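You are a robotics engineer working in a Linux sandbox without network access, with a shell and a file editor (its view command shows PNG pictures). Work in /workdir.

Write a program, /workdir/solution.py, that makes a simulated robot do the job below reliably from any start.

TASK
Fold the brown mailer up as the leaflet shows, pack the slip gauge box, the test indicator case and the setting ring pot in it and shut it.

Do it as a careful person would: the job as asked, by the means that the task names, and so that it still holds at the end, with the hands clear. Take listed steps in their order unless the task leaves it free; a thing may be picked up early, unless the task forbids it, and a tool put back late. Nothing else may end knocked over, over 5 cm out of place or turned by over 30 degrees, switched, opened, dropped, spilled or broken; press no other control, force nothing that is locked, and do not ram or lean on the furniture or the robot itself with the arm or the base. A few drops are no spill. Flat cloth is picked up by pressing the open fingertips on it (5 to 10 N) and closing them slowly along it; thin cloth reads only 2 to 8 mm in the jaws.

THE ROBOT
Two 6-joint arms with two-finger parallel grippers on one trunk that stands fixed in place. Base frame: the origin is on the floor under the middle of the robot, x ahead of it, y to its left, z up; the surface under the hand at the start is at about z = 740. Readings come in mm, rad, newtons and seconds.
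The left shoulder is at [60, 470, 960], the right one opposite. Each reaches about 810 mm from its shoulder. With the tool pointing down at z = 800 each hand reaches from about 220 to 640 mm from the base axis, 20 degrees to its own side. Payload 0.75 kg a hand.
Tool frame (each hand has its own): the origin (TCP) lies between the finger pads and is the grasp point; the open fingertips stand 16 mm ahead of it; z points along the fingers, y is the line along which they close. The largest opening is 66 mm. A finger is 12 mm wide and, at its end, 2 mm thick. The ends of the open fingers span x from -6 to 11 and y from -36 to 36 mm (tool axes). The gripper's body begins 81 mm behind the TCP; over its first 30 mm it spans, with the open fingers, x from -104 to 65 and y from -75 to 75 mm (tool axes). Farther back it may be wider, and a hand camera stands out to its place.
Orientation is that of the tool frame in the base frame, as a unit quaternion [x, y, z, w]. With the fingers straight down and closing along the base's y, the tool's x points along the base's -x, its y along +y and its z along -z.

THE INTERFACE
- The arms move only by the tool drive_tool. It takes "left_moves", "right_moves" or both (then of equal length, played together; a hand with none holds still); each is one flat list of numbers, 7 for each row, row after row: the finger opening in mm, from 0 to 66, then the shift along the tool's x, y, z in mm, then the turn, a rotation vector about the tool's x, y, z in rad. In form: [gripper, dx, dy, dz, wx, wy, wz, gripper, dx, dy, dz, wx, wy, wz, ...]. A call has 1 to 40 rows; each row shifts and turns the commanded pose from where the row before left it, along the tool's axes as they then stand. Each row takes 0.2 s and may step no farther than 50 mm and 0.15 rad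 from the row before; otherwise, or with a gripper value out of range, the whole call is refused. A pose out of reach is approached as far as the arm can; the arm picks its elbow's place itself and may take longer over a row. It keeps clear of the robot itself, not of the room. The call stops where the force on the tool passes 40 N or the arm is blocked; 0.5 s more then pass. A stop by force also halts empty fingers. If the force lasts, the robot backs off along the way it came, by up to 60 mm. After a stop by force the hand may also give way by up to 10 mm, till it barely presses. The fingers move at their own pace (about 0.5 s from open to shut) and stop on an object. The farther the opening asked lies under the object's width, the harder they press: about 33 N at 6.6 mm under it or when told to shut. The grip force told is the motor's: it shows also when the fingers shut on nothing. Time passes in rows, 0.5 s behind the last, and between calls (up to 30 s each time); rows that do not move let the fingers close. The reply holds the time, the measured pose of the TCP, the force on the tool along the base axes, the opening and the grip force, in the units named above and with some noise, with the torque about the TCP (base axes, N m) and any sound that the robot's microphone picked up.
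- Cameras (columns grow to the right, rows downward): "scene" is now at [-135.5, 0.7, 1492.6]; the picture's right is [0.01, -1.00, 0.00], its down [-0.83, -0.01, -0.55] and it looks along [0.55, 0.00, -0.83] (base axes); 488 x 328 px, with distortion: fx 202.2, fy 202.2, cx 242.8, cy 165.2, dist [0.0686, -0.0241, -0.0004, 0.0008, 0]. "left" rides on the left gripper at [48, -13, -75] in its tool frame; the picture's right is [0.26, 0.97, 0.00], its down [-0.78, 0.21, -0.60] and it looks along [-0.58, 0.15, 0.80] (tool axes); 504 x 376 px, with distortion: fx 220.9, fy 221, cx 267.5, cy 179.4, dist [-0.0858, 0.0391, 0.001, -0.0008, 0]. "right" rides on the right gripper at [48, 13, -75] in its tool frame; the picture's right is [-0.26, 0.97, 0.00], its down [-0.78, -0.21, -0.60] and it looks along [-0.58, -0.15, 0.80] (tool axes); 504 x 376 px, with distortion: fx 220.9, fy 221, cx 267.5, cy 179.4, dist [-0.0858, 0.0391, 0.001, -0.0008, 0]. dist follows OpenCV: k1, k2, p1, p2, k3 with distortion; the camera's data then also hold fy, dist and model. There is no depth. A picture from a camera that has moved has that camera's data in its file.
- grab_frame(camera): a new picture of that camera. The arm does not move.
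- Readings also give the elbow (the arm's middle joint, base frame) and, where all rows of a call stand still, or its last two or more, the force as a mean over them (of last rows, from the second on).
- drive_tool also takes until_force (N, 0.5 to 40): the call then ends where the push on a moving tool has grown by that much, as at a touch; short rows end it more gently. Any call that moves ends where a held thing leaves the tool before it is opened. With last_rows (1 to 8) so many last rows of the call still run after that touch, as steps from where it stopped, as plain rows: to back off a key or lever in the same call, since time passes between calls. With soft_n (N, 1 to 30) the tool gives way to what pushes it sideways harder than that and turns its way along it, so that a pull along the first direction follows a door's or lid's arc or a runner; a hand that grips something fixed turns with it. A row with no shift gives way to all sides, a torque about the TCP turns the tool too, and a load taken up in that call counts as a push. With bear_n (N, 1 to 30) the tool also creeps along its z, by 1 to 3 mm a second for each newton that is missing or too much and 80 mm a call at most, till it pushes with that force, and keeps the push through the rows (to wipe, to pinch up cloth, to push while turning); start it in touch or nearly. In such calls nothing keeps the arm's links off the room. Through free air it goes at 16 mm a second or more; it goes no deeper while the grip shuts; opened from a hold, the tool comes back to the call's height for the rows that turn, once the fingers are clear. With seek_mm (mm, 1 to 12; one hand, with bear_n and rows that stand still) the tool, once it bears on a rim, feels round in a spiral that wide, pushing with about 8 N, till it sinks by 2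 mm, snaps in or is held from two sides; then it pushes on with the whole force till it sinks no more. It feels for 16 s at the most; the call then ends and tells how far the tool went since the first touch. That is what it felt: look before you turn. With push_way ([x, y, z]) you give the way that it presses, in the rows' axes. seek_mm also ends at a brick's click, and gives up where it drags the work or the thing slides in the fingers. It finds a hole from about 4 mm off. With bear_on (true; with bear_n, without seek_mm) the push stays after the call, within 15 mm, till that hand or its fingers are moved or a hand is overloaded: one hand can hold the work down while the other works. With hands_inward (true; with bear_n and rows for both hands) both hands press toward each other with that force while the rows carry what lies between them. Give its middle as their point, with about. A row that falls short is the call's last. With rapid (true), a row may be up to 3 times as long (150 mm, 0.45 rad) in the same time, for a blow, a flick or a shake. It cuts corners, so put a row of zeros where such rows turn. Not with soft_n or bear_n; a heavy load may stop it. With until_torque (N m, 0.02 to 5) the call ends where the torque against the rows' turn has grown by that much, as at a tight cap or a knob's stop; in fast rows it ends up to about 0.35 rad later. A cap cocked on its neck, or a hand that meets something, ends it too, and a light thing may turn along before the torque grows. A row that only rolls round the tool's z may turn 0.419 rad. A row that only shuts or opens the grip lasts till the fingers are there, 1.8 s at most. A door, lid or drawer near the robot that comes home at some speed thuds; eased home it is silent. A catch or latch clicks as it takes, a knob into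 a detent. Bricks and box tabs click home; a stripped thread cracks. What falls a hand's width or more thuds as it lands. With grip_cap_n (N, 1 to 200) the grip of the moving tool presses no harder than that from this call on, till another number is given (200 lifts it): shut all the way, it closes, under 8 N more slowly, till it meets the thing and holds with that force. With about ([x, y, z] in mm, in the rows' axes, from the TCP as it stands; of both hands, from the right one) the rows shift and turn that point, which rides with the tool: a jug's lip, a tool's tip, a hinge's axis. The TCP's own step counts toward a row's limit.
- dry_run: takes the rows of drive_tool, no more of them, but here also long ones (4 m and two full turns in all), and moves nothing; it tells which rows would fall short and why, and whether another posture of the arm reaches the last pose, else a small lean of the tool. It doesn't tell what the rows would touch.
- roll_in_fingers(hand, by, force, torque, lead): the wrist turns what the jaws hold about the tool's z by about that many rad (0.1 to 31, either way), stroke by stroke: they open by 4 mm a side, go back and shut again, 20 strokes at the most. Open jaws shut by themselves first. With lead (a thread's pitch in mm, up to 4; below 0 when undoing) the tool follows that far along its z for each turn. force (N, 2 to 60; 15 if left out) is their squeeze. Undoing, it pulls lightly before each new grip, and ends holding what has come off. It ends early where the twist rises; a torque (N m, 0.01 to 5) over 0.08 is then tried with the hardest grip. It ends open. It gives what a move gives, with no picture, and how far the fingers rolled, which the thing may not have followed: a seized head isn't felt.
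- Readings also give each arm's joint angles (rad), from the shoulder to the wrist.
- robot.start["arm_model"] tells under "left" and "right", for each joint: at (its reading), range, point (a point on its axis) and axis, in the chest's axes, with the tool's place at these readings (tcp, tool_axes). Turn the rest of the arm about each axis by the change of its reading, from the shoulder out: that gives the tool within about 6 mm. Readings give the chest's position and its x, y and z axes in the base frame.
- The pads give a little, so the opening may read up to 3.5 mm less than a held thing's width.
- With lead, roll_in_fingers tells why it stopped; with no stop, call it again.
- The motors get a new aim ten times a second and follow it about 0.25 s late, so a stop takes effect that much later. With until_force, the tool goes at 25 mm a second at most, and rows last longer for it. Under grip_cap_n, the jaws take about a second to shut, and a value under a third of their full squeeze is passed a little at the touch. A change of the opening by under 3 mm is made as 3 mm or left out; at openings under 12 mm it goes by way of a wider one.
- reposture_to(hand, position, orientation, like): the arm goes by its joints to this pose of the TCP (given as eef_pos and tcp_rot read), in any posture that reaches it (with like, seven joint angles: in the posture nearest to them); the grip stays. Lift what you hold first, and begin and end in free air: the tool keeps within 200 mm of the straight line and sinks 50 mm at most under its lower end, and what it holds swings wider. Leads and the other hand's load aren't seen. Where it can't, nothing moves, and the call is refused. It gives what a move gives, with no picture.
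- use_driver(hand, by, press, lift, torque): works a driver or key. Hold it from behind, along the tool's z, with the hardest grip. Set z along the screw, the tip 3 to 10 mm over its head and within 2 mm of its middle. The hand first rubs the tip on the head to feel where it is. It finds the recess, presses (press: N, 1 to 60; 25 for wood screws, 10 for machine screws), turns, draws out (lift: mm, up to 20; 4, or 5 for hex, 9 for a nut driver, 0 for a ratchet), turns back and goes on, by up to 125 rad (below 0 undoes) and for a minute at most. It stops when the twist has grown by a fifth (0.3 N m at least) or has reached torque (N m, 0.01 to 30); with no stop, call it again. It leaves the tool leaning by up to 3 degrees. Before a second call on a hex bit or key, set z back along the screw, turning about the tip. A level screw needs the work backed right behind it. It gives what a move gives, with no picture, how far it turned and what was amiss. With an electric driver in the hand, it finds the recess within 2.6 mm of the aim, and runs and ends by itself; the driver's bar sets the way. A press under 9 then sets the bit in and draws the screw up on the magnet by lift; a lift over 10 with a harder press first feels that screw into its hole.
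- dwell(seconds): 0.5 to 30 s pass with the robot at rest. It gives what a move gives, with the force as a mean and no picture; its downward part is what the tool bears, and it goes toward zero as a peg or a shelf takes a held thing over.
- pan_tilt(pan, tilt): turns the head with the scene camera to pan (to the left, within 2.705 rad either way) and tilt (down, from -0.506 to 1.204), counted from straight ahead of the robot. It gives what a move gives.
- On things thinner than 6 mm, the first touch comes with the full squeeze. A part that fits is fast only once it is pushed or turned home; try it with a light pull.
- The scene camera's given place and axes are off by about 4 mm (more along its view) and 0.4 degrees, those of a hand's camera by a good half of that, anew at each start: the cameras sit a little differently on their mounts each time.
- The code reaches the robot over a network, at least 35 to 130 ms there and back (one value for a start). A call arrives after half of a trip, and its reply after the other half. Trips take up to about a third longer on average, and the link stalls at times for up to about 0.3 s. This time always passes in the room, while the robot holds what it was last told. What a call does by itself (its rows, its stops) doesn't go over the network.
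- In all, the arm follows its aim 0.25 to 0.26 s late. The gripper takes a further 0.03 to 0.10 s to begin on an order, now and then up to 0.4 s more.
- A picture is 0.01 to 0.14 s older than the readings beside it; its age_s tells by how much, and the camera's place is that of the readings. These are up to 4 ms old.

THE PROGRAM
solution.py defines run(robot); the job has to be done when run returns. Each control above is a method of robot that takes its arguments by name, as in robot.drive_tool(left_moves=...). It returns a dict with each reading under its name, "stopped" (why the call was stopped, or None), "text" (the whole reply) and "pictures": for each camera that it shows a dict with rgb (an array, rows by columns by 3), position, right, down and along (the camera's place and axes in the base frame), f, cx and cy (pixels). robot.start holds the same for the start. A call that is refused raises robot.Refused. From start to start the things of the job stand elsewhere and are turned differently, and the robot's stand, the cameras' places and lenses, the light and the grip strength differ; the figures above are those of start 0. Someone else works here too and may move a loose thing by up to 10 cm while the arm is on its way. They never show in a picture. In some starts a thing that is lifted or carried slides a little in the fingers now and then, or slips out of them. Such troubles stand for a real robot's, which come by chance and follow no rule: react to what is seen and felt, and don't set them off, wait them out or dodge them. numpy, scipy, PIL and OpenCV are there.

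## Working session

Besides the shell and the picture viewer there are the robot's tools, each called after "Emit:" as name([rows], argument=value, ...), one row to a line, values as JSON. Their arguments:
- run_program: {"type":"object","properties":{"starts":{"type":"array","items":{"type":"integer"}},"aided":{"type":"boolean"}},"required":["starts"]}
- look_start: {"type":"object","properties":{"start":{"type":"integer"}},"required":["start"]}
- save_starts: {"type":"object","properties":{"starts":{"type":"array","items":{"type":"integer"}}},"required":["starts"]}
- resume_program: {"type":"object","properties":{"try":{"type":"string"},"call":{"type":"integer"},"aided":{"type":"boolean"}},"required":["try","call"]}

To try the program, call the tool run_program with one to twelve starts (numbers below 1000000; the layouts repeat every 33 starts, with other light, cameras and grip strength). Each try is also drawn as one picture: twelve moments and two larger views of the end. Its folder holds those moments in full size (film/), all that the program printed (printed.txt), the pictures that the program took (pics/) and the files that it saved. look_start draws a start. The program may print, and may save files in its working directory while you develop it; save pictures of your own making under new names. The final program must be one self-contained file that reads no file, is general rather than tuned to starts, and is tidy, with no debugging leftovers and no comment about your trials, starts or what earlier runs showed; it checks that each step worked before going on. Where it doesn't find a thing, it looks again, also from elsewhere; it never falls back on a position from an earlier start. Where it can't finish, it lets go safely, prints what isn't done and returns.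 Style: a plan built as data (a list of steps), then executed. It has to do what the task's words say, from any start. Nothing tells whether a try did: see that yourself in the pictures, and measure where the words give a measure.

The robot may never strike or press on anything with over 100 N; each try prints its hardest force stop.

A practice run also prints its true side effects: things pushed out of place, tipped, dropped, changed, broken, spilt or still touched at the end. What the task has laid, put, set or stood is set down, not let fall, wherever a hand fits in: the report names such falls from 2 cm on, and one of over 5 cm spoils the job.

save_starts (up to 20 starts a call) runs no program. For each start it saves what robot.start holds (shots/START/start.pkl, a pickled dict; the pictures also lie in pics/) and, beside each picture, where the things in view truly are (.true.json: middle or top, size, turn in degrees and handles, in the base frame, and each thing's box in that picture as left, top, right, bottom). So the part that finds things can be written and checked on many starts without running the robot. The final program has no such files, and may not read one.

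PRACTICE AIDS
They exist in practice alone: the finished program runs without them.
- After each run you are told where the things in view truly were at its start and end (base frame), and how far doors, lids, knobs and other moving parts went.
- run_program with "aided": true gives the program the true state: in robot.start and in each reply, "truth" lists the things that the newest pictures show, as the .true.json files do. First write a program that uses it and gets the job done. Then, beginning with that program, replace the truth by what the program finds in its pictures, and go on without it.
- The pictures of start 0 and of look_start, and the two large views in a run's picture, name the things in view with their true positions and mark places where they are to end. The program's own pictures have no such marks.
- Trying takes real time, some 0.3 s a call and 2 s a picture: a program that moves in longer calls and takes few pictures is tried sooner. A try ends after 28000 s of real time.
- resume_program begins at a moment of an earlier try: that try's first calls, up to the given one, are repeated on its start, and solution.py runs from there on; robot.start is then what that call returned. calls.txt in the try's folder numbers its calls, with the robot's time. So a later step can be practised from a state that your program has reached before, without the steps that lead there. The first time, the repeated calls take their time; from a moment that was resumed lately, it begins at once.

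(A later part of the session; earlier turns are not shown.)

```bash
cd /workdir; cat dev/base.py dev/bot.py dev/model.py dev/lib2.py
```

```text
import numpy as np, cv2, pickle, time
from scipy.spatial.transform import Rotation as Rot
np.set_printoptions(precision=1, suppress=True, linewidth=170)
A = np.array
def unit(v):
    v = A(v, float); return v/np.linalg.norm(v)
def rotv(v): return Rot.from_rotvec(v).as_matrix()
def logr(R): return Rot.from_matrix(R).as_rotvec()
def Rx(a): return rotv([a,0,0])
def Ry(a): return rotv([0,a,0])
def Rz(a): return rotv([0,0,a])
def pose(R=None, p=(0,0,0)):
    T = np.eye(4)
    if R is not None: T[:3,:3] = R
    T[:3,3] = p; return T
def inv(T): return pose(T[:3,:3].T, -T[:3,:3].T@T[:3,3])
def app(T, P): return A(P,float)@T[:3,:3].T + T[:3,3]
def frame(z, y):
    z = unit(z); y = A(y,float); y = unit(y - z*(y@z)); return np.column_stack([np.cross(y,z), y, z])
D = np.radians
SIDE = {'left': 1, 'right': -1}
QLO = A([-3.05,-1.815,0.035,-3.05,-1.83,-3.05]); QHI = A([3.05,1.22,3.106,3.05,2.199,3.05])
def chain(hand, q):
    s = SIDE[hand]
    T1 = pose(Rz(-s*q[0]), (60, 470*s, 960))
    T2 = T1@pose(Ry(q[1]))
    T3 = T2@pose(Ry(q[2]), (59.55, 0, 300))
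    T4 = T3@pose(Rz(-s*q[3]), (0,0,200))
    T5 = T4@pose(Ry(q[4]), (0,0,100))
    T6 = T5@pose(Rz(-s*q[5]), (0,0,199.7))
    return [T1,T2,T3,T4,T5,T6]
def fk(hand, q): return chain(hand,q)[-1]
def ik(hand, T, near=None):
    s = SIDE[hand]
    w = T[:3,3] - 199.7*T[:3,2] - A([60,470*s,960])
    yaw = np.arctan2(w[1], w[0]); r = np.hypot(w[0], w[1]); d = np.hypot(r, w[2])
    a, b = np.hypot(59.55,300), 300.
    c = (d*d-a*a-b*b)/(2*a*b)
    if abs(c) > 1: return None
    e = np.arccos(c); off = np.arctan2(59.55,300)
    q2 = np.arctan2(r, w[2]) - np.arctan2(b*np.sin(e), a+b*np.cos(e)) - off
    q3 = e + off
    M = (Rz(yaw)@Ry(q2+q3)).T@T[:3,:3]
    out = []
    for sg in (1,-1):
        q5 = sg*np.arccos(np.clip(M[2,2],-1,1))
        q4 = np.arctan2(sg*M[1,2], sg*M[0,2]); q6 = np.arctan2(sg*M[2,1], -sg*M[2,0])
        out.append(A([-s*yaw, q2, q3, -s*q4, q5, -s*q6]))
    if near is None: return out[0]
    return min(out, key=lambda q: np.abs(q-near).sum())
def qof(r, hand): return np.delete(A(r[hand+'_joint angles'],float), 2)
def Tof(r, hand): return pose(Rot.from_quat(r[hand+'_tcp_rot']).as_matrix(), r[hand+'_eef_pos'])
def interp(T0, T1, t):
    return pose(T0[:3,:3]@rotv(t*logr(T0[:3,:3].T@T1[:3,:3])), T0[:3,3]+(T1[:3,3]-T0[:3,3])*t)
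def look_at(hand, eye, target, up):
    """tool pose that puts the hand camera at eye looking at target; up = direction for the picture's 'down'"""
    s = SIDE[hand]
    C = pose(np.column_stack([[0.26*s,0.97,0],[-0.78,0.21*s,-0.6],[-0.58,0.15*s,0.8]]), (48,-13*s,-75))
    u,_,vt = np.linalg.svd(C[:3,:3]); C[:3,:3] = u@vt
    return pose(frame(A(target,float)-eye, up), eye)@inv(C)
def camT(p):
    u,_,vt = np.linalg.svd(np.column_stack([p['right'],p['down'],p['along']])); return pose(u@vt, p['position'])
def project(p, Pc):
    z = np.maximum(Pc[...,2], 1e-3); x = Pc[...,0]/z; y = Pc[...,1]/z; k1,k2,p1,p2,k3 = p['dist']
    r2 = np.minimum(x*x+y*y, 4); g = 1+r2*(k1+r2*(k2+r2*k3))
    return np.stack([p['f']*(x*g+2*p1*x*y+p2*(r2+2*x*x))+p['cx'], p['fy']*(y*g+p1*(r2+2*y*y)+2*p2*x*y)+p['cy']], -1)
MASS = [0,0.79,0.32,0.41,0.11,0.85]; COM = [(0,0,0),(20,0,200),(0,0,105),(0,0,50),(0,0,45),(-15,0,-100)]
def axes(h, Ts):
    s = SIDE[h]; return A([-s*Ts[0][:3,2],Ts[1][:3,1],Ts[2][:3,1],-s*Ts[3][:3,2],Ts[4][:3,1],-s*Ts[5][:3,2]])
def grav(h,q):
    Ts = chain(h,q); ax = axes(h,Ts); mc = A([m*app(T,c) for m,T,c in zip(MASS,Ts,COM)])
    M = np.cumsum(MASS[::-1])[::-1]; S = np.cumsum(mc[::-1],0)[::-1]-M[:,None]*A([T[:3,3] for T in Ts])
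    return (np.cross(S/1000,[0,0,-9.81])*ax).sum(1)
def lag(h,q,s):
    G = grav(h,q)
    return (A([1.0,0,8,0,0,1.0])+A([0,2.3,0,10,8,40])*G - s*(A([1.7,5,6.4,3.8,4,2.2])+A([0,1.1,0,0,0,0])*np.abs(G)))/1000
def give(h,q,f):
    Ts = chain(h,q); p = app(Ts[-1],TIP); J = np.cross(axes(h,Ts),(p-A([t[:3,3] for t in Ts]))/1000)
    return A([15,3.3,3.8,10,7,40])/1000*(J@f)
TIP = A([3,0,16.])
def tool(p, z, x, tip=TIP):
    z = unit(z); R = frame(z, np.cross(z,x)); return pose(R, A(p,float)-R@tip)
def dirv(az, el): return A([np.cos(D(az))*np.cos(D(el)), np.sin(D(az))*np.cos(D(el)), -np.sin(D(el))])
def lowtip(z,x,g):
    return A([3, -g/2 if (tool([0,0,0],z,x)[:3,:3]@[0,1,0])[2] > 0 else g/2, 16.])
class Bot:
    def __init__(s, robot):
        s.robot = robot; s.r = robot.start; s.log = []; s.n = 0; s.off = OFF; s.B = B0
        s.g = {h: float(np.clip(s.r[h+'_grip_width'],0,66)) for h in SIDE}
        s.truth = {}; s.note(s.r); s.pics = []
        s.s = {h: np.zeros(6) for h in SIDE}; s.trim = {h: np.zeros(6) for h in SIDE}
        s.qd = {h: s.q(h) for h in SIDE}; s.qv = dict(s.qd); s.f = {h: np.zeros(3) for h in SIDE}; s.cmd = {h: fk(h,s.qd[h]-lag(h,s.qd[h],0)) for h in SIDE}
    def sync(s,h):
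        T = s.cmd[h]; s.call('reposture_to', hand=h, position=T[:3,3].tolist(), orientation=Rot.from_matrix(T[:3,:3]).as_quat().tolist(), like=np.insert(s.q(h),2,0).tolist())
    def note(s, r):
        for t in r.get('truth') or []: s.truth[t['name'].replace('brown mailer ','')] = t
        s.fresh = [t['name'].replace('brown mailer ','') for t in r.get('truth') or []]
    def q(s,h):
        q = qof(s.r,h); T = fk(h,q); T[:3,3] = s.r[h+'_eef_pos']; q2 = ik(h,T,q)
        return q if q2 is None or np.abs(q2-q).max()>0.006 else q2
    def T(s,h): return fk(h,s.q(h)+s.off[h])
    def goal(s,h): return fk(h,s.qd[h]+s.off[h])
    def F(s,h): return A(s.r.get(h+'_mean force', s.r[h+'_wrist_force']))
    def call(s, name, **k):
        r = getattr(s.robot, name)(**k); s.n += 1; s.note(r)
        if 'left_eef_pos' in r: s.r = r
        s.log.append((s.n, name, k, {a:b for a,b in r.items() if a!='pictures'}, {h:s.cmd[h].copy() for h in SIDE}))
        return r
    def grab(s, cam, tag=''):
        p = s.call('grab_frame', camera=cam)['pictures'][cam]
        p = dict(p, cam=cam, tag=tag, n=s.n, r={a:b for a,b in s.r.items() if a!='pictures'}, truth=dict(s.truth), fresh=s.fresh); s.pics.append(p)
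        return p
    def mv(s, L=None, R=None, gl=None, gr=None, step=34., turn=0.11, settle=0, **k):
        """waypoints: T or (T, force) or (T, force, grip), in frame s.B"""
        for h,g in (('left',gl),('right',gr)):
            if g is not None: s.g[h] = g
        paths = {}
        for h,Ws in (('left',L),('right',R)):
            if Ws is None: continue
            paths[h] = []; g = s.g[h]
            for w in (Ws if isinstance(Ws,list) else [Ws]):
                w = w if isinstance(w,tuple) else (w,(0,0,0))
                if len(w)>2: g = w[2]
                paths[h].append((s.B@w[0], s.B[:3,:3]@A(w[1],float), g))
        n = max(len(p) for p in paths.values()); rows = {h: [] for h in paths}; cur = {h: (s.goal(h),s.f[h],s.g[h]) for h in paths}; ends = {h: [] for h in paths}
        for h in paths: paths[h] += [paths[h][-1]]*(n-len(paths[h]))
        for i in range(n):
            m = 1
            for h in paths:
                d = inv(cur[h][0])@paths[h][i][0]
                m = max(m, int(np.ceil(np.linalg.norm(d[:3,3])/step-1e-6)), int(np.ceil(np.linalg.norm(logr(d[:3,:3]))/turn-1e-6)), int(np.ceil(np.linalg.norm(cur[h][1]-paths[h][i][1])/4-1e-6)))
            t = 0
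            while t < 1-1e-9:
                for k2 in range(5):
                    u = min(1,t+1/m/2**k2); Q = {h: ik(h,interp(cur[h][0],paths[h][i][0],u),s.qd[h]) for h in paths}
                    for h in paths:
                        if Q[h] is None: raise RuntimeError('unreachable %s %s'%(h,interp(cur[h][0],paths[h][i][0],u)[:3,3]))
                    if max(np.abs(Q[h]-s.off[h]-s.qd[h]).max() for h in paths) < 0.25: break
                t = u
                for h in paths:
                    f = cur[h][1]*(1-t)+paths[h][i][1]*t; s.g[h] = cur[h][2]*(1-t)+paths[h][i][2]*t; q = Q[h]-s.off[h]
                    if (q<QLO).any() or (q>QHI).any(): raise RuntimeError('limit %s %s'%(h,np.round(q,2).tolist()))
                    if abs(q[4])<0.12 and k2: print('singular',s.n,h,np.round(q,2).tolist())
                    qv = q+give(h,q,f); s.s[h] = np.clip(s.s[h]+(qv-s.qv[h])/0.002,-1,1); s.qd[h] = q; s.qv[h] = qv; s.f[h] = f
                    Tc = fk(h, qv-lag(h,q,s.s[h])+s.trim[h]); d = inv(s.cmd[h])@Tc; s.cmd[h] = Tc
                    rows[h].append([s.g[h], *d[:3,3], *logr(d[:3,:3])]); ends[h].append(Tc)
            for h in paths: cur[h] = paths[h][i]
        for h in paths:
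            rows[h] += [[s.g[h],0,0,0,0,0,0]]*settle; ends[h] += [s.cmd[h]]*settle
        N = len(next(iter(rows.values())))
        for i in range(0, N, 40):
            for h in paths: s.cmd[h] = ends[h][min(i+40,N)-1]
            r = s.call('drive_tool', **{h+'_moves': [float(x) for row in rows[h][i:i+40] for x in row] for h in paths}, **k)
            for l in r['text'].split('\n'):
                if 'out of reach' in l: raise RuntimeError(l)
            if r['stopped']:
                if 'until_force' not in k: raise RuntimeError(r['stopped'][:200])
                for h in paths: s.qv[h] = s.qd[h] = s.q(h); s.cmd[h] = fk(h,s.qd[h]); s.s[h] *= 0; s.f[h] = np.zeros(3)
                break
        return r
    def learn(s,h,gain=1.0): s.trim[h] += gain*(s.qd[h]-s.q(h))
    def ang(s): return {''.join(w[0] for w in n.split())+('t' if n=='lid' else ''): (round(t['now']) if abs(t['now'])>5 else t['now']) for n,t in s.truth.items() if 'now' in t and abs(t['now'])>0.25 and n in s.fresh}
    def now(s,n,d=0): return s.truth[n]['now'] if n in s.truth else d
    def box(s):
        t = s.truth['brown mailer']; return pose(Rz(D(t['yaw'])), [*t['centre'][:2], 740])
    def st(b, tag, h, tip=TIP):
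        T = inv(b.B)@b.T(h); C = inv(b.B)@b.goal(h); t = b.truth.get('brown mailer'); Bn = inv(b.B)@b.box()
        snd = [l for l in b.r['text'].split('\n') if 'icrophone' in l or 'sound' in l or 'hear' in l or 'click' in l]
        print(f"{b.n:3d} {tag:7s} {h[0]} {app(T,tip)} e{app(T,tip)-app(C,tip)} F{b.B[:3,:3].T@b.F(h)} g{b.r[h+'_grip_width']} box{Bn[:2,3]} {np.degrees(logr(Bn[:3,:3])[2]):.0f} t{t['tilt']}", ' '.join(f'{k}={v}' for k,v in b.ang().items()), snd or '')
    def save(s): pickle.dump(dict(log=s.log, pics=s.pics), open('log.pkl','wb'))
def run(robot):
    b = Bot(robot)
    try: main(b)
    except Exception as e: print('ERR',repr(e))
    finally:
        b.save(); print('\n'*3+' '*2500)
def hinge(p, ax, a):
    R = rotv(unit(ax)*D(a)); return pose(R, A(p,float)-R@A(p,float))
def mirror(P): return P+[(-x,y) for x,y in P[::-1] if x]
PAN = {'base': (None,None,None,mirror([(98,-56.5),(98,56.5)])),
 'fw': ('base',(0,-56.5),(-1,0),mirror([(0,-99.3),(7.4,-102.5),(10.5,-109.6),(95,-109.6),(95,-56.5)])),
 'bw': ('base',(0,56.5),(1,0),mirror([(95,56.5),(95,109.5)])),
 'lid': ('bw',(0,109.5),(1,0),mirror([(87,109.5),(87,219)])),
 'tuck': ('lid',(0,219),(1,0),mirror([(82,219),(82,246),(80.5,253),(76.5,259.5),(70.5,263.7),(63,265)]))}
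for n,s in (('l',-1),('r',1)):
    m = lambda P,t=1: [(s*x,t*y) for x,y in P]
    ear = [(95,58),(146.4,62),(146.4,92),(123,105.2),(95,108)]
    PAN[n+'fe'] = ('fw',(95*s,0),(0,-s),m(ear,-1)); PAN[n+'be'] = ('bw',(95*s,0),(0,-s),m(ear))
    PAN[n+'lw'] = ('lid',(87*s,0),(0,-s),m([(87,112),(99,115.7),(106,121.4),(114,130),(122,142),(130.5,158),(130.5,197.5),(87,212)]))
    PAN[n+'ow'] = ('base',(98.3*s,0),(0,-s),m([(98.3,-54.5),(151.3,-54.5),(151.3,54.5),(98.3,54.5)]))
    PAN[n+'wt'] = (n+'ow',(151.3*s,0),(0,-s),m([(151.3,-54),(158.2,-54),(158.2,54),(151.3,54)]))
    PAN[n+'iw'] = (n+'wt',(158.2*s,0),(0,-s),m([(158.2,-54),(208.5,-51),(208.5,-40),(211,-39),(211,-20),(208.5,-19),(208.5,19),(211,20),(211,39),(208.5,40),(208.5,51),(158.2,54)]))
def frames(ang):
    F = {}
    for n,(par,p,ax,_) in PAN.items(): F[n] = np.eye(4) if par is None else F[par]@hinge((*p,1.5),(*ax,0),ang.get(n,0))
    return F
UP = A([0,0,1.]); HAND = {-1:'left',1:'right'}
def M(b,h,W,g=None,**k): return b.mv(W,None,g,None,**k) if h=='left' else b.mv(None,W,None,g,**k)
def MM(b,h,W,V,**k): return b.mv(W,V,**k) if h=='left' else b.mv(V,W,**k)
def sh(T,d): return pose(None,d)@T
def now(b,h): return inv(b.B)@b.goal(h)
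def aim(p,az,el,roll=0,tip=TIP,s=1):
    """tool points along (az,el); roll 0 = camera underneath; s=-1 mirrors in x"""
    az = az if s>0 else 180-az; z = dirv(az,el); return tool([s*p[0],p[1],p[2]],z,rotv(z*D(roll*s))@dirv(az,el+90),tip)
def lower(az,el,roll,g,s=1): return A([3,-g/2*np.sign(aim((0,0,0),az,el,roll,s=s)[2,1]),16.])
def park(b,s,g=0): return aim((190,-60,170),170,65,0,s=s)
def press(b,s,p,az=180,el=60,roll=0,f=20,up=60):
    H = aim(p,az,el,roll,s=s); M(b,HAND[s],[sh(H,up*UP),sh(H,8*UP)],0); M(b,HAND[s],[H,(H,-f*UP)],step=4); return H
def unpress(b,s,up=60):
    H = now(b,HAND[s]); M(b,HAND[s],[H,sh(H,up*UP)])
def crease_inner(b,s,top=95,P=7):
    h = HAND[s]; g = 30; o = (180,85,90); low = lower(*o,g,s)
    d = lambda a: A([s*np.cos(D(a)),0,np.sin(D(a))]); R = lambda r,a,dz=0: aim((155+r*np.cos(D(a)),0,dz+r*np.sin(D(a))),*o,low,s)
    MM(b,h,R(62,0,110),aim((20,0,110),170,58,s=-s),**{'gl' if s<0 else 'gr':g}); b.grab(h)
    H = press(b,-s,(0,0,3),170,58); b.st('hold',HAND[-s]); b.B = b.box()
    M(b,h,[R(62,0,20),R(58,0,5)],g,step=25); b.st('near',h,low); b.learn(h)
    M(b,h,[R(57,0),(R(57,0),-3*UP),(R(53.5,0),-P*d(0)-3*UP)],step=3); b.st('push',h,low)
    for aa in (range(0,31,5),range(35,61,5),range(65,top+1,5)):
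        M(b,h,[(R(54,a,0.5+a/20),-P*d(a)) for a in aa]); b.st(f'a{aa[-1]}',h,low)
    M(b,h,[R(56,top,5),R(58,70,5),R(60,45,5),R(75,45,5),R(110,70)]); b.st('off',h,low); unpress(b,-s,100)
def toward(b,h,p,el,B=None):
    """pose (box frame) leaning toward the own shoulder"""
    B = b.B if B is None else B; d = B[:3,:3].T@(app(B,p)-[60,470*SIDE[h],0]); return aim(p,np.degrees(np.arctan2(d[1],d[0])),el)
def drag2(b,G,pl,pr,f=7):
    n = 2+int(np.linalg.norm(logr((inv(b.B)@G)[:3,:3]))/0.08); Bs = [interp(b.B,G,i/n) for i in range(n+1)]; W = {}
    for h,p in (('left',pl),('right',pr)):
        p = A([*p,3.]); R0 = (b.B@aim(p,90*(1-SIDE[h])+(D(-90)-logr(b.B[:3,:3])[2])*57.3,62))[:3,:3]
        P = [app(B,p) for B in Bs]; T = [inv(b.B)@pose(R0,q-R0@TIP) for q in P]; v = [b.B[:3,:3].T@unit(q1-q0) for q0,q1 in zip(P,P[1:])]
        W[h] = ([sh(T[0],90*UP),sh(T[0],8*UP)],[T[0],(T[0],-f*UP)],[(t,-f*UP+0.45*f*u) for t,u in zip(T[1:],v)]+[(T[-1],-f*UP)],[T[-1],sh(T[-1],100*UP)])
    for i,st in enumerate((34,4,12,34)): b.mv(W['left'][i],W['right'][i],0,0,step=st); b.st(f'drag{i}','left'); b.st('','right')
    b.B = b.box()
def pry(b,h,H,az,r,top,P=6,g=30,roll=90,off=0,back=15):
    """friction lift about hinge point H; the edge lies toward azimuth az"""
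    o = (az+180,85,roll); low = lower(*o,g); d = lambda a: dirv(az,-a); R = lambda r,a,dz=0: aim(A(H)+r*d(a)+dz*UP,*o,low)
    M(b,h,[R(r+9,0,20),R(r+5,0,5)],g,step=25); b.st('near',h,low); b.learn(h)
    M(b,h,[R(r+4,0),(R(r+4,0),-3*UP),(R(r,0),-P*d(0)-3*UP)],step=3); b.st('push',h,low)
    st = 5*54/r
    for aa in np.array_split(np.linspace(0,top,int(top/st)+1),3):
        M(b,h,[(R(r,a,0.5),-P*d(a)) for a in aa]); b.st(f'a{aa[-1]:.0f}',h,low)
    M(b,h,[(R(r+min(top-a,25)*0.2,a),-P*d(a)*max(0,1-(top-a)/25)) for a in np.arange(top,back,-2*st)]+[R(r+25,back)]); b.st('off',h,low)
def spot(ang,n,u,root='base'):
    F = frames(ang); return app(inv(F[root])@F[n],[*u,0][:3])
def lift(b,h,H,az,r,top,P=6,T=2,g=30,roll=90,el=(85,85),back=20,st=6,dr=0):
    """friction lift about hinge point H; the edge lies toward azimuth az"""
    low = lower(az+180,85,roll,g); d = lambda a: dirv(az,-a); H = A(H,float)
    R = lambda r,a,dz=0: aim(H+r*d(a)+dz*UP,az+180,np.interp(a,[8,top],el),roll,low); tip = lambda: app(inv(b.B)@b.T(h),low)
    M(b,h,[R(r+9,0,20),R(r+5,0,5)],g,step=25); b.st('near',h,low); b.learn(h)
    M(b,h,[R(r+4,0),(R(r+4,0),-3*UP),(R(r,0),-P*d(0)-4*UP)],step=3); b.st('push',h,low)
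    H += tip()-H-r*d(0)
    F = lambda a: -P*np.interp(a,[25,60],[1,.6])*d(a)+T*np.interp(a,[0,15,25],[0,1,.8])*d(a+90)
    M(b,h,[(R(r-dr*a/top,a),F(a)) for a in np.r_[0,st/3,np.arange(st,top+1,st)]],step=40); b.st('top',h,low)
    M(b,h,[(R(r+max(0,back+10-a)*.3,a),F(a)*np.clip((a-back-10)/20,0,1)) for a in np.arange(top-st,back-1,-st)]+[R(r+25,back)]); b.st('off',h,low)
def jpath(b,h,T,n=8,T0=None):
    q0 = b.qd[h]+b.off[h] if T0 is None else ik(h,b.B@T0); q1 = ik(h,b.B@T)
    if q1 is None: raise RuntimeError('unreachable goal %s'%h)
    return [inv(b.B)@fk(h,q0+(q1-q0)*(i+1)/n) for i in range(n)]
def hold(b,h,H,f=18,via=()):
    M(b,h,[*via,sh(H,8*UP)],0); M(b,h,[H,(H,-f*UP)],step=4); b.st('hold',h); return H
```

```bash
cd /workdir; cat dev/plan.py dev/s5.py dev/s6.py dev/s7.py dev/e32.py dev/mk.sh dev/pw.sh dev/pq.sh
```

```text
DEBUG=0
def balls(h,q,g):
    Ts = chain(h,q); F = [(x,s*(g/2+y),z,r) for s in (-1,1) for x,y,z,r in ((3,2,10,6),(0,6,-6,11),(-2,11,-28,18),(-5,15,-58,25))]
    S = A(F+[(-5,y,-97,34) for y in (-50,-17,17,50)]+[(-72,0,-130,42),(42,0,-91,33),(0,0,-135,46),(0,0,-190,46)],float); S[:,:3] = app(Ts[5],S[:,:3])
    return np.vstack([S,[[*app(Ts[2],(0,0,z)),42] for z in (0,60,120,180,240)]])
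BOUND = {n:(A(P[3]).min(0),A(P[3]).max(0)) for n,P in PAN.items()}
def room(S,Fs,other):
    c,r = S[...,:3],S[...,3]
    d = np.minimum(c[...,2]-755, np.hypot(np.maximum(c[...,0]-165,0),np.maximum(c[...,2]-850,0)))
    for n,F in Fs.items():
        u = app(F,c); lo,hi = BOUND[n]; d = np.minimum(d,np.hypot(np.linalg.norm(u[...,:2]-np.clip(u[...,:2],lo,hi),axis=-1),u[...,2]-1.5))
    d = np.minimum(d,(np.linalg.norm(c[...,None,:]-other[:,:3],axis=-1)-other[:,3]).min(-1))
    return (d-r).min(-1)
ABBR = dict(fw='front wall',bw='back wall',lid='lid',tuck='tuck flap',**{s[0]+k:s+' '+v for s in SIDE for k,v in dict(fe='front ear',be='back ear',lw='lid wing',ow='outer wall',wt='wall top',iw='inner wall').items()})
def angles(b): return {k:b.now(n,0) for k,n in ABBR.items()}
def go(b,h,T,g=None,ang=None):
    g0 = b.g[h]; g = g0 if g is None else g; o = HAND[SIDE[h]]; other = balls(o,b.qd[o]+b.off[o],b.g[o])
    Fs = {n:inv(b.B@F) for n,F in frames(ang or angles(b)).items()}
    T0,T1 = b.goal(h),b.B@T; q0,q1 = b.qd[h]+b.off[h],ik(h,T1); best = None; sg = np.sign(b.qd[h][4])
    if sg<0 and q1 is not None: q1 = flipq(q1)
    if q1 is None or (q1<QLO).any() or (q1>QHI).any(): raise RuntimeError('go: unreachable %s %s'%(h,q1))
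    for up,out,mode in sorted(((u,w,m) for u in (0,40,80,130,180,240) for w in (0,90) for m in (0,1)),key=lambda x:x[0]+x[1]+70*x[2]):
        Q = [q0]
        for t in np.linspace(0,1,25)[1:]:
            s = np.clip((t-.12)/.76,0,1) if up else t; Ti = interp(T0,T1,s); shift = A([0,SIDE[h]*out*np.sin(np.pi*t),up*min(1,4*t,4-4*t)])
            if mode: R = fk(h,q0+(q1-q0)*s)[:3,:3]; Ti = pose(R,Ti[:3,3])
            q = ik(h,sh(Ti,shift),Q[-1])
            if q is None or (q<QLO).any() or (q>QHI).any() or np.abs(q-Q[-1]).max()>.5 or sg*q[4]<.1 or q[2]<.5: break
            Q.append(q)
        else:
            c = room(A([balls(h,q,max(g,g0)) for q in Q]),Fs,other); t = np.linspace(0,1,25)
            m = (c-np.minimum(20,np.minimum(c[0]+60*t,c[-1]+60*(1-t))-3)).min()
            if best is None or m>best[0]: best = (m,Q,(up,out,mode),c)
            if m>=0: break
    if best is None or best[0]<-8: raise RuntimeError('go: no path %s %s'%(h,best and (best[2],best[3])))
    if DEBUG: print(h,best[2],best[3],file=__import__('sys').stderr)
    W = [inv(b.B)@fk(h,q) for q in best[1][1:]]; L = sum(max(np.linalg.norm(logr(u[:3,:3].T@v[:3,:3]))/.11,np.linalg.norm(u[:3,3]-v[:3,3])/34) for u,v in zip(W,W[1:]))
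    k = 3 if L<8 else 2 if L<12 else 1
    M(b,h,W[k-1::k],g)
def flipq(q): return A([q[0],q[1],q[2],q[3]-np.pi*np.sign(q[3]),-q[4],q[5]-np.pi*np.sign(q[5])])
def jgo(b,h,T,sign=1):
    q=ik(h,b.B@T); q=(q if sign>0 else flipq(q))-b.off[h]; q0=b.qd[h]; o=HAND[SIDE[h]]
    Fs = {n:inv(b.B@F) for n,F in frames(angles(b)).items()}
    print('jgo',h,np.round(q0,1),np.round(q,1),room(A([balls(h,q0+(q-q0)*t,b.g[h]) for t in np.linspace(0,1,9)]),Fs,balls(o,b.qd[o],b.g[o])).round())
    b.s[h]=np.sign(q-q0); b.qd[h]=b.qv[h]=q; b.f[h]=np.zeros(3); b.cmd[h]=T=fk(h,q-lag(h,q,b.s[h]))
    r=b.call('reposture_to', hand=h, position=T[:3,3].tolist(), orientation=Rot.from_matrix(T[:3,:3]).as_quat().tolist(), like=np.insert(q,2,0).tolist())
    print(r['time_s'],(b.q(h)-q)*1000)
def Wp(s,x,z,lean,tilt,g,f=(0,0),y=0):
    R=Ry(D(lean*s))@aim((0,0,0),90,90-tilt,0)[:3,:3]; tip=A([3,np.sign(-R[0,1]*s)*g/2,16]); return pose(R,A([s*x,y,z])-R@tip),A([s*f[0],0,f[1]]),g
def Pf(s,a,r,x=-52,lean=12):
    F=frames(dict(fw=a))['fw']; return F@tool((s*(x-(r-12)*np.tan(D(lean))),-56.5-r,1.5),(s*np.sin(D(lean)),np.cos(D(lean)),0),(s,0,0))
def Pw(s,ow,ro,rho,lean,tilt,g,Mo=100,Mr=0,off=0):
    F=frames(dict(row=ow,rwt=ro/2,riw=ro/2)); p=app(F['riw'],(158.2+rho,0,-off)); h=app(F['rwt'],(154.7,0,1.5)); n=F['riw'][:3,2]
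    if Mr: f=np.linalg.solve([[-p[2],p[0]-98.3],[-(p[2]-h[2]),p[0]-h[0]]],[Mo,Mr]) if ro>=60 else n[[0,2]]*Mr/(rho+4)
    else: f=n[[0,2]]*Mo/(rho+60)
    return Wp(s,p[0],p[2],lean,tilt,g,f)
def wall(b,s):
    h=HAND[s]; o=HAND[-s]; b.B=b.box(); a=b.now('front wall',75); I=np.interp; tl=lambda t: hinge((-208*s,0,0),(0,-s,0),t)
    go(b,h,Pw(s,14,0,90,45,0,0)[0],0); go(b,o,Pf(s,a,85),30); M(b,o,Pf(s,a,14)); M(b,o,Pf(s,a,14),0,settle=4); b.st('grip',o)
    M(b,o,[Pf(s,89,14),tl(5)@Pf(s,89,14)]); b.grab(h); b.st('tilt',o)
    M(b,h,[Pw(s,4,0,65,45,0,0,0),Pw(s,4,0,36,45,0,0,0)]); b.st('under',h)
    H=Pf(s,89,14); M(b,o,[H,(H,-12*UP)],step=6); b.st('hold',o)
    tip=lambda: A([3,np.sign(-now(b,h)[0,1]*s)*b.g[h]/2,16])
    for aa in ((15,25,35,45),(55,65,75,85)):
        M(b,h,[Pw(s,a,I(a,[10,40],[0,30]),36,I(a,[10,90],[45,15]),0,I(a,[40,90],[0,40]),I(a,[10,40],[0,120])) for a in aa]); b.st(f'a{aa[-1]}',h,tip())
    for aa in ((40,50),(60,75),(90,),(105,),(120,),(135,)):
        M(b,h,[Pw(s,90,a,I(a,[90,135],[36,30]),I(a,[30,135],[15,0]),I(a,[30,85],[0,25]),I(a,[30,90],[40,56]),100,90) for a in aa]); b.st(f'r{aa[-1]}',h,tip())
        if aa[-1] in (90,135): b.grab(o)
    if b.now(h+' inner wall')+b.now(h+' wall top')<115: return
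    def Sq(lean,g,z=9,x=100.3):
        R=Ry(D(lean*s))@aim((0,0,0),90,65,0)[:3,:3]; t=A([3,-np.sign(-R[0,1]*s)*g/2,16]); up=max(0,-lean)
        return pose(R,A([s*(x-4+45*np.tan(D(up))),0,z])-R@t)
    M(b,h,[(Sq(0,44,22),(0,0,0),44),(Sq(0,36,12),(0,0,0),36),(Sq(0,32,9),(0,0,0),32)],settle=2); b.st('low',h,tip())
    w=lambda: b.r[h+'_grip_width']
    M(b,h,Sq(0,26),0,settle=5); b.st('shut',h,tip()); print(b.r[h+'_gripper_force'])
    for lean in (-6,6,-6,0):
        M(b,h,Sq(lean,w()),0,settle=2); b.st(f'l{lean}',h,tip())
    b.grab(o); M(b,h,Wp(s,94.8-15,16,0,25,30),settle=3); b.st('open',h); M(b,h,Wp(s,94.8-15,90,0,25,30,y=-25)); b.grab(h); b.st('up',h)
    M(b,o,H); M(b,o,H,24,settle=2); M(b,o,Pf(s,89,85)); b.grab(h); b.st('free',o)
def pack(b):
    h='left'
    for name,x,ro,w,dep in (('slip gauge box',54,-12,42,12),('test indicator case',-52,12,46,12),('setting ring pot',2,0,42,11)):
        b.B=b.box(); t=b.truth[name]; y=3 if ro else -3
        def item():
            t=b.truth[name]; yaw=-90 if 'pot' in name else t['yaw']; return inv(b.B)@pose(Rz(D(yaw-90)),[*t['centre'][:2],744])
        G=lambda z: aim((0,0,21-dep+z),90,60,0); P=pose(None,(x,y,3))@hinge((w/2*np.sign(ro),0,0),(0,1,0),ro); Q=lambda z,dx=0: sh(P@G(0),(dx,0,z))
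        go(b,h,item()@G(70),w+18); b.grab(h); I=item()
        M(b,h,I@G(20)); b.learn(h); M(b,h,I@G(0)); M(b,h,I@G(0),0,settle=4); b.st('grip',h); M(b,h,I@G(110)); b.trim[h]*=0
        go(b,h,sh(Q(80),[0,-20,0])); M(b,h,Q(25,np.sign(ro)*3)); b.learn(h); M(b,h,Q(-1),step=8); b.st('down',h); M(b,h,Q(0),w+5,settle=2); b.st('open',h)
        M(b,h,[Q(20,np.sign(ro)*4),sh(Q(110,np.sign(ro)*20),[0,-30,0])]); b.grab(h); b.trim[h]*=0; t=b.truth[name]; print(app(inv(b.box()),t['centre']),t['yaw'],t.get('tilt'))
def Fl(H,R,u,n,g,f=(0,0)):
    """H: hinge frame (x along the flat flap, z toward the fold); front fingertip at (u,n)"""
    tip=A([3,np.sign(R[:,1]@H[:3,2])*g/2,16]); return pose(R,app(H,(u,0,n))-R@tip),H[:3,:3]@[f[0],0,f[1]],g
def flapframe(b,n,L=None,v=173,cam=1):
    F=frames(dict(bw=b.now('back wall',89),lid=b.now('lid',0) if L is None else L))['lid']
    if n=='tuck': return F@pose(Rz(D(90)),(5,219,1.5)),F[:3,:3]@tool((0,0,0),(-np.sin(D(30)),-np.cos(D(30)),0),(1,0,0))[:3,:3]
    return F@pose(Rz(D(90-90*n)),(87*n,v,1.5)),F[:3,:3]@tool((0,0,0),(-n*np.cos(D(15)),-np.sin(D(15)),0),(0,cam,0))[:3,:3]
def sweep(H,R,w,Mo,w0=0):
    I=np.interp; c,s=np.cos(D(w)),np.sin(D(w)); r=32; d=I(w,[0,45,90,150],[8,4,1.5,2]); nn=r*s-d*c
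    return Fl(H,R,r*c+d*s,nn,I(w,[0,70,95],[10,nn+16,nn+4]),Mo/r*I(w,[w0,w0+20],[0,1])*A([-s,c]))
def tuck(b):
    h='right'; b.B=b.box(); H,R=flapframe(b,-1,v=170); go(b,h,aim((200,-40,200),170,65,0)); go(b,'left',Fl(H,R,75,18,36)[0],36); M(b,'left',Fl(H,R,-12,18,36)); T=Fl(H,R,-12,0,0)[0]; M(b,'left',T,0,settle=4); M(b,'left',(T,-6*UP)); b.st('hold','left')
    H2,R2=flapframe(b,'tuck'); go(b,h,Fl(H2,R2,62,18,36)[0],36); M(b,h,Fl(H2,R2,12,18,36)); P=Fl(H2,R2,12,0,0)[0]; M(b,h,P,0,settle=4); b.st('pinch',h)
    rot=lambda a: H2@pose(Ry(D(-a)))@inv(H2)
    for aa in ((10,20,35,50,65,80,92),(80,65,54)):
        b.mv([(T,(0,2,-6)) for a in aa],[rot(a)@P for a in aa]); b.st(f'p{aa[-1]}',h)
        if aa[-1]>90: b.call('dwell',seconds=5)
    M(b,h,rot(54)@P,30,settle=2); M(b,h,[rot(54)@Fl(H2,R2,70,15,30)[0]]); b.st('off',h)
    M(b,'left',T); M(b,'left',Fl(H,R,-12,12,24),settle=2); M(b,'left',Fl(H,R,65,12,24)); b.grab('left'); b.grab('right')
def wings(b):
    b.B=b.box(); HR=[flapframe(b,n,v=168,cam=-1) for n in (-1,1)]; rot=lambda H,a: H@pose(Ry(D(-a)))@inv(H); Z=np.zeros(3); I=np.interp
    both=lambda f,**k: b.mv(*[f(*x) for x in HR],**k)
    L0=b.now('lid',0); hg=lambda L: hinge(spot(dict(bw=b.now('back wall',89)),'lid',(0,109.5,1.5)),(1,0,0),L-L0)
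    for h,s,(H,R) in zip(SIDE,(-1,1),HR): go(b,h,aim((200,30,150),170,70,0,s=s),30); jgo(b,h,sh(Fl(H,R,100,15,30)[0],30*UP),-1)
    both(lambda H,R: Fl(H,R,60,15,30))
    both(lambda H,R: Fl(H,R,12,15,30)); P=lambda H,R: Fl(H,R,12,0,0)[0]; both(P,gl=0,gr=0,settle=4); b.st('pinch','left'); b.st('','right')
    for LL in ((0,8,16,24,32),(20,10)): both(lambda H,R: [(hg(L)@P(H,R),(0,-I(L,[10,16],[0,1]),-5)) for L in LL]); b.st(f'L{LL[-1]}','left')
    for aa in ((10,20,35),(50,65,80,88),(75,60,48)): both(lambda H,R: [hg(10)@rot(H,a)@P(H,R) for a in aa]); b.st(f'p{aa[-1]}','left')
    HR=[(hg(10)@H,hg(10)[:3,:3]@R) for H,R in HR]; L0=10
    both(lambda H,R: rot(H,48)@P(H,R),gl=24,gr=24,settle=2); both(lambda H,R: [(rot(H,48)@Fl(H,R,58,12,24)[0],Z,24),(rot(H,20)@Fl(H,R,62,12,24)[0],Z,24),Fl(H,R,46,10,24)]); b.st('off','left')
    HR=[(sh(H,12*hg(10)[:3,:3]@UP),rotv(H[:3,2]*D(-7*s))@R) for s,(H,R) in zip((-1,1),HR)]; print([R[:,2] for H,R in HR])
    for ww in ((45,60,75,90),(100,112)): both(lambda H,R: [sweep(H,R,w,100,60) for w in ww]); b.st(f'w{ww[-1]}','left')
    for LL in ((15,25),(35,46)): both(lambda H,R: [(hg(L)@sweep(H,R,112,0)[0],A([0,-1,-2])+3*H[:3,0]*-1) for L in LL]); b.st(f'L{LL[-1]}','left')
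    out=lambda H,R: [(hg(46)@Fl(H,R,u,n,g)[0],Z,g) for u,n,g in ((0,30,38),(20,28,38),(50,28,38))]
    w=b.now('back wall',89); t0=b.now('tuck flap',98)
    def Aa(L,off=0,f=None):
        F=frames(dict(bw=w,lid=L))['lid']; return aim(app(F,(20,109.5+85,-off)),190,45,0),F[:3,2]*(1.5 if f is None else f)
    def Bb(L,t,off=0,f=0,r=34):
        F=frames(dict(bw=w,lid=L,tuck=t))['tuck']; return aim(app(F,(-25,219+r,-off)),55,38,0),F[:3,2]*f
    M(b,'right',out(*HR[1])); b.grab('right'); b.st('Rout','right'); go(b,'right',Aa(46,25)[0],0); M(b,'right',Aa(46)); b.st('A','right')
    M(b,'left',out(*HR[0])); b.grab('left'); b.st('Lout','left'); go(b,'left',Bb(55,t0,30)[0],0); M(b,'right',[Aa(50),Aa(55)]); b.st('L55','right')
    for tt in ((t0,65,80),(90,100),(108,114)): b.mv([Bb(55,t,0,I(t,[t0,90],[0,4.5])) for t in tt],[Aa(55,0,I(t,[85,112],[0.5,3])) for t in tt],step=12); b.st(f't{tt[-1]}','left')
    for L,t,r in ((62,114,32),(68,112,26),(72,108,22)): b.mv(Bb(L,t,0,150/r*(t-65)/49,r),Aa(L,0,3.5)); b.st(f'L{L}','right')
    M(b,'left',[Bb(72,100,0,0,22),sh(Bb(72,100,0,0,22)[0],[-20,-40,40])]); b.st('away','left')
    for L,f in ((80,3),(86,5),(90,8),(90,14)): M(b,'right',Aa(L,0,f),settle=2); b.st(f'L{L}','right')
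    M(b,'right',[Aa(90,0,0),Aa(90,80,0)]); b.grab('right'); b.grab('left'); b.call('dwell',seconds=10); b.st('end','right')
def tuck_in(b):
    b.B=b.box(); w=b.now('back wall',90); L0=b.now('lid',58); t0=b.now('tuck flap',50); I=np.interp
    def K(L,t,rt=32,rl=32,off=0,Ml=0,Mt=0):
        F=frames(dict(bw=w,lid=L,tuck=t)); p=app(F['tuck'],(0,219+rt,0)); q=app(F['lid'],(0,219-rl,0)); y=unit(q-p); z=A([.3,y[2],-y[1]])
        fn=Mt/rt; fl=max(0,(Ml-fn*(rt+109.5*np.cos(D(t))))/(109.5-rl))
        return tool((p+q)/2-off*z,z,(-1,0,0)),F['tuck'][:3,2]*fn+F['lid'][:3,2]*fl,min(66,np.linalg.norm(q-p))
    S=lambda y,z: pose(rotv([D(-12),0,0])@aim((0,0,0),180,68,90)[:3,:3],(0,y,z))@pose(None,-TIP)
    go(b,'right',S(85,110),50); W=K(L0,t0,off=25); go(b,'left',W[0],W[2]); M(b,'right',[S(72,28),S(62,28)],step=15); b.st('stop','right')
    P=[(L0,t0,32,32),(L0,65,32,32),(L0,80,32,32),(L0,92,32,32),(L0,104,32,32),(L0+1,114,32,32),(65,114,30,32),(70,110,25,32),(74,105,20,32)]
    for ii in ((0,1,2),(3,4),(5,),(6,),(7,),(8,)):
        W=[K(*P[i],0,I(P[i][0],[L0,72],[80,220]),I(P[i][1],[t0,90],[0,160])) for i in ii]
        b.mv(W,S(62,28),step=10); b.st(f't{P[ii[-1]][1]}','left')
    def Aa(L,g,off=0,f=0,el=70):
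        F=frames(dict(bw=w,lid=L))['lid']; z=dirv(90,el)+[.3,0,0]; T=tool((0,0,0),z,(-1,0,0)); tip=A([3,g/2*np.sign(T[1,1]),16])
        return tool(app(F,(0,219-30,-off)),z,(-1,0,0),tip),F[:3,2]*f,g
    b.mv([Aa(74,50,0,2.5),Aa(76,60,0,3,80)],S(75,28)); b.st('away','left')
    for L,f in ((82,4),(87,5),(90,8),(90,12)): M(b,'left',Aa(L,60,0,f,80),settle=2); b.st(f'L{L}','left')
    b.call('dwell',seconds=8); b.mv([Aa(90,60,0,0,80),Aa(90,60,80,0,80)],S(85,110)); b.grab('right'); b.grab('left'); b.call('dwell',seconds=10); b.st('end','left')
def main(b):
    b.sync('left'); b.sync('right'); b.grab('right'); b.grab('left'); b.B = b.box()
    for h,s in zip(SIDE,(-1,1)): M(b,h,sh(now(b,h),[s*90,0,50])); jgo(b,h,aim((200,30,180),170,70,0,s=s))
    tuck_in(b)
#!/bin/bash
cd /workdir; cat dev/base.py dev/bot.py dev/model.py dev/cal24.py dev/lib2.py dev/plan.py "$@" > solution.py; python3 -m py_compile solution.py
#!/bin/bash
/workdir/dev/pq.sh 260 | sed -E 's/ (lwt|rwt|lfe|rfe|lbe|rbe|liw|riw|low|row|fw|bw)=[0-9]+//g'
#!/bin/bash
/workdir/dev/pr.sh | sed -E 's/ (l|r)?(low|row|lwt|rwt|lt|lbe|rbe|lfe|rfe|llw|rlw|tf|riw|liw)=-?[0-4]\.[0-9]//g; s/ +/ /g; s/\[ /[/g; s/\.([] ])/\1/g' | cut -c1-${1:-200}
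```

```bash
cd /workdir; ls runs | tail -8; ls runs/062_start24 runs/062_start24/film; cat runs/062_start24/printed.txt | cut -c1-260 | head -40; ls pics | head -30
```

```text
055_start24
056_start24
057_start24
058_start24
059_start24
060_start24
061_start24
062_start24
runs/062_start24:
calls.txt
film
film.png
log.pkl
pics
printed.txt
solution.py

runs/062_start24/film:
00_702s.png
01_702s.png
02_702s.png
03_740s.png
04_740s.png
05_740s.png
06_740s.png
07_740s.png
08_740s.png
09_769s.png
10_769s.png
11_769s.png
jgo left [ 1.1  0.1  2.3  1.4 -0.4 -1. ] [ 0.5  0.6  1.2  0.3  1.3 -1.3] [ 78.  74.  79.  68.  68.  84.  93. 110. 141.]
719.2 [-2.5  2.8 -2.2 -2.5  1.9 -2.3]
jgo right [ 0.6  0.2  2.  -2.1 -0.9  1.4] [ 0.5  0.   2.   0.3  0.8 -0.7] [ 88. 126. 170. 181. 188. 190. 176. 147. 141.]
724.2 [ 0.6  0.7  1.1 -1.4 -3.9  1.2]
 11 stop    r [ 0.8 64.7 28.1] e[0.8 2.7 0.1] F[-4.3  4.6 -1.6] g50.3 box[-0.7 -1.2] 0 t0 tf=41 lt=60 rlw=88 rwt=80 fw=91 riw=99 row=90 llw=88 bw=91 lwt=80 liw=99 low=90 
 12 t80     l [ -2.4 -34.8  86.3] e[-2.4  2.2 -1.8] F[3.3 2.1 0.3] g51.1 box[-0.3  1. ] -1 t0 tf=61 lt=70 rlw=88 rwt=80 fw=91 riw=99 row=90 llw=88 bw=91 lwt=80 liw=99 low=90 
 13 t104    l [ -3.8 -27.9  83.7] e[-3.8  3.3 -1.2] F[ 2.2 -1.   0.3] g42.5 box[ 2.2 10.1] -5 t0 tf=72 lt=73 rlw=88 rwt=80 fw=91 riw=99 row=90 llw=88 bw=90 lwt=80 liw=99 low=90 
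 14 t114    l [ -2.5 -27.9  80. ] e[-2.5  1.1 -2.9] F[ 1.9 -1.8  0.8] g38.2 box[ 3.5 12.6] -5 t0 tf=76 lt=75 rlw=88 rwt=80 fw=91 riw=99 row=90 llw=88 bw=90 lwt=80 liw=99 low=90 
 15 t114    l [ -2.3 -29.4  75.3] e[-2.3  1.4 -2.3] F[ 1.7 -1.5  1.2] g36.3 box[ 3.5 12.6] -6 t0 tf=76 lt=77 rlw=88 rwt=80 fw=91 riw=99 row=90 llw=88 bw=90 lwt=80 liw=99 low=90 
 16 t110    l [ -3.1 -31.4  70.7] e[-3.1  2.2 -1.8] F[-2.  -5.9  2. ] g35.9 box[ 3.5 12.6] -6 t0 tf=69 lt=79 rlw=88 rwt=80 fw=91 riw=99 row=90 llw=88 bw=90 lwt=80 liw=99 low=90 
 17 t105    l [ -6.8 -30.5  66.4] e[-6.8  5.3 -2.4] F[-2.2 -6.9  1.7] g36.3 box[ 1.3 12.9] -6 t0 tf=69 lt=81 rlw=88 rwt=80 fw=91 riw=99 row=90 llw=88 bw=90 lwt=80 liw=99 low=90 
 18 away    l [ -1.9 -50.8  65.6] e[-1.9  0.8 -2.5] F[-3.  -1.3  2.3] g60.5 box[-0.3 11.4] -6 t0 tf=51 lt=80 rlw=88 rwt=80 fw=91 riw=99 row=90 llw=88 bw=91 lwt=80 liw=99 low=90 
 19 L82     l [ -1.9 -51.9  56.7] e[-1.9  1.2 -3.2] F[0.7 1.2 2.8] g60.1 box[-0.3 11.4] -6 t0 tf=51 lt=85 rlw=89 rwt=80 fw=91 riw=99 row=90 llw=89 bw=91 lwt=80 liw=99 low=90 
 20 L87     l [ -1.7 -51.4  54.6] e[-1.7  2.4  1.7] F[-2.8 -3.  11.2] g59.7 box[ 0.6 11.7] -6 t0 tf=41 lt=86 rlw=89 rwt=80 fw=91 riw=99 row=90 llw=89 bw=91 lwt=80 liw=99 low=90 
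 21 L90     l [ -1.5 -50.5  54. ] e[-1.5  3.3  5.2] F[-4.8 -5.3 17.8] g59.7 box[ 0.6 11.7] -6 t0 tf=32 lt=88 rlw=89 rwt=80 fw=91 riw=99 row=90 llw=89 bw=91 lwt=80 liw=99 low=90 
 22 L90     l [ -1.6 -50.7  53.8] e[-1.6  3.2  5. ] F[-3.8 -5.2 19.4] g60.1 box[ 0.6 11.7] -6 t0 tf=32 lt=88 rlw=89 rwt=80 fw=91 riw=99 row=90 llw=89 bw=91 lwt=80 liw=99 low=90 
 27 end     l [ -0.2 -54.5 132. ] e[-0.2  1.3  3.2] F[ 0.1  0.3 -1.8] g60.1 box[ 0.6 11.7] -6 t0 tf=41 lt=62 rlw=88 rwt=80 fw=91 riw=99 row=90 llw=88 bw=91 lwt=80 liw=99 low=90 



                                                                                                                                                                                                                                                                    
```

View /workdir/start0/pics/000_scene.png

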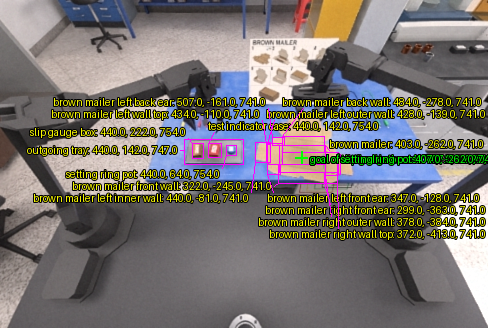

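```bash
cd /workdir; ls runs | head -8; ls runs/001*/pics | head -30; ls pics; cat dev/mont.py; cat dev/cal24.py; cat dev/fake.py
```

```text
002_start1
004_start0
005_start24
006_start24
007_start24
008_start24
009_start24
010_start24
#!/usr/bin/env python3
"""mont.py RUN [cols] [scale] [sel...] : montage of a run's pictures -> /tmp/m.png"""
import sys,pickle,glob,cv2,numpy as np
run=sorted(glob.glob('/workdir/runs/*'))[-1] if sys.argv[1]=='-' else glob.glob(f'/workdir/runs/{sys.argv[1]}*')[0]
cols=int(sys.argv[2]) if len(sys.argv)>2 else 3
sc=float(sys.argv[3]) if len(sys.argv)>3 else 1
P=pickle.load(open(run+'/log.pkl','rb'))['pics']
idx=list(range(len(P)))
if len(sys.argv)>4:
    idx=[]
    for a in sys.argv[4:]:
        if a in('left','right','scene'): idx+=[i for i,p in enumerate(P) if p['cam']==a]
        elif ':' in a: idx+=eval(f'list(range(len(P)))[{a}]')
        else: idx.append(int(a)%len(P))
ims=[]
for i in idx:
    p=P[i]; im=np.ascontiguousarray(p['rgb'][:,:,::-1])
    if p['cam']=='scene':
        h,w=im.shape[:2]; im=im[h//2-66:h//2+66,w//2-88:w//2+88] if not p.get('full') else im
    else: im=cv2.rotate(im,cv2.ROTATE_180)
    im=cv2.resize(im,(int(504*sc),int(376*sc)),interpolation=cv2.INTER_CUBIC if sc>=1 else cv2.INTER_AREA)
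    cv2.putText(im,f"{i} #{p['n']} {p['cam'][0]} {p['tag']}",(3,16),0,0.55,(0,255,255),2); ims.append(im)
while len(ims)%cols: ims.append(ims[0]*0)
cv2.imwrite('/tmp/m.png',np.vstack([np.hstack(ims[i:i+cols]) for i in range(0,len(ims),cols)]))
OFF = {'left': D(A([0,0.75,-1.09,-0.64,1.55,0.09])), 'right': D(A([0.52,0.12,-0.02,-1.1,-0.35,-2.35]))}
B0 = pose(Rz(D(-87.3)),[348,-95.7,740])
"""offline check of solution.py: kinematics/limits only"""
import sys,pickle,numpy as np
ns={}; exec(open('/workdir/solution.py').read(),ns); globals().update({k:v for k,v in ns.items() if k[0]!='_'})
class Fake:
    def __init__(s,run,n):
        L=pickle.load(open(f'/workdir/runs/{run}/log.pkl','rb'))['log']; s.start={}; [s.start.update(l[3]) for l in L[:n+1 or None]]; s.T={h:Tof(s.start,h) for h in SIDE}; s.q={h:qof(s.start,h) for h in SIDE}; s.rows=0
    def rep(s):
        r=dict(s.start,stopped=None,text='',pictures={c:{} for c in('left','right','scene')})
        for h in SIDE:
            q=ik(h,s.T[h],s.q[h])
            if q is None: raise RuntimeError('cmd unreachable')
            s.q[h]=q; r[h+'_joint angles']=np.insert(q,2,0); r[h+'_eef_pos']=s.T[h][:3,3]; r[h+'_tcp_rot']=Rot.from_matrix(s.T[h][:3,:3]).as_quat()
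        return r
    def drive_tool(s,**k):
        for h in SIDE:
            for row in np.reshape(k.get(h+'_moves',[]),(-1,7)):
                assert np.linalg.norm(row[1:4])<=50 and np.linalg.norm(row[4:])<=0.15,(h,row)
                s.T[h]=s.T[h]@pose(rotv(row[4:]),row[1:4]); s.rep()
        return s.rep()
    def reposture_to(s,hand,position,orientation,like):
        s.T[hand]=pose(Rot.from_quat(orientation).as_matrix(),position); s.q[hand]=np.delete(A(like),2); return s.rep()
    def __getattr__(s,n): return lambda **k: s.rep()
import io,contextlib,traceback
import collections
b=Bot(Fake(sys.argv[1],int(sys.argv[2])))
if len(sys.argv)>3:
    x,y,a=map(float,sys.argv[3:6]); b.box=lambda: pose(Rz(D(a)),[x,y,740])
try:
    o=io.StringIO()
    with contextlib.redirect_stdout(o): main(b)
    print('ok',b.n,'calls',[l for l in o.getvalue().split('\n') if 'singular' in l or 'jgo' in l][:5])
except Exception as e: print(''.join(traceback.format_exc().splitlines(True)[-12:]),b.n)ls: cannot access 'runs/001*/pics': No such file or directory
```

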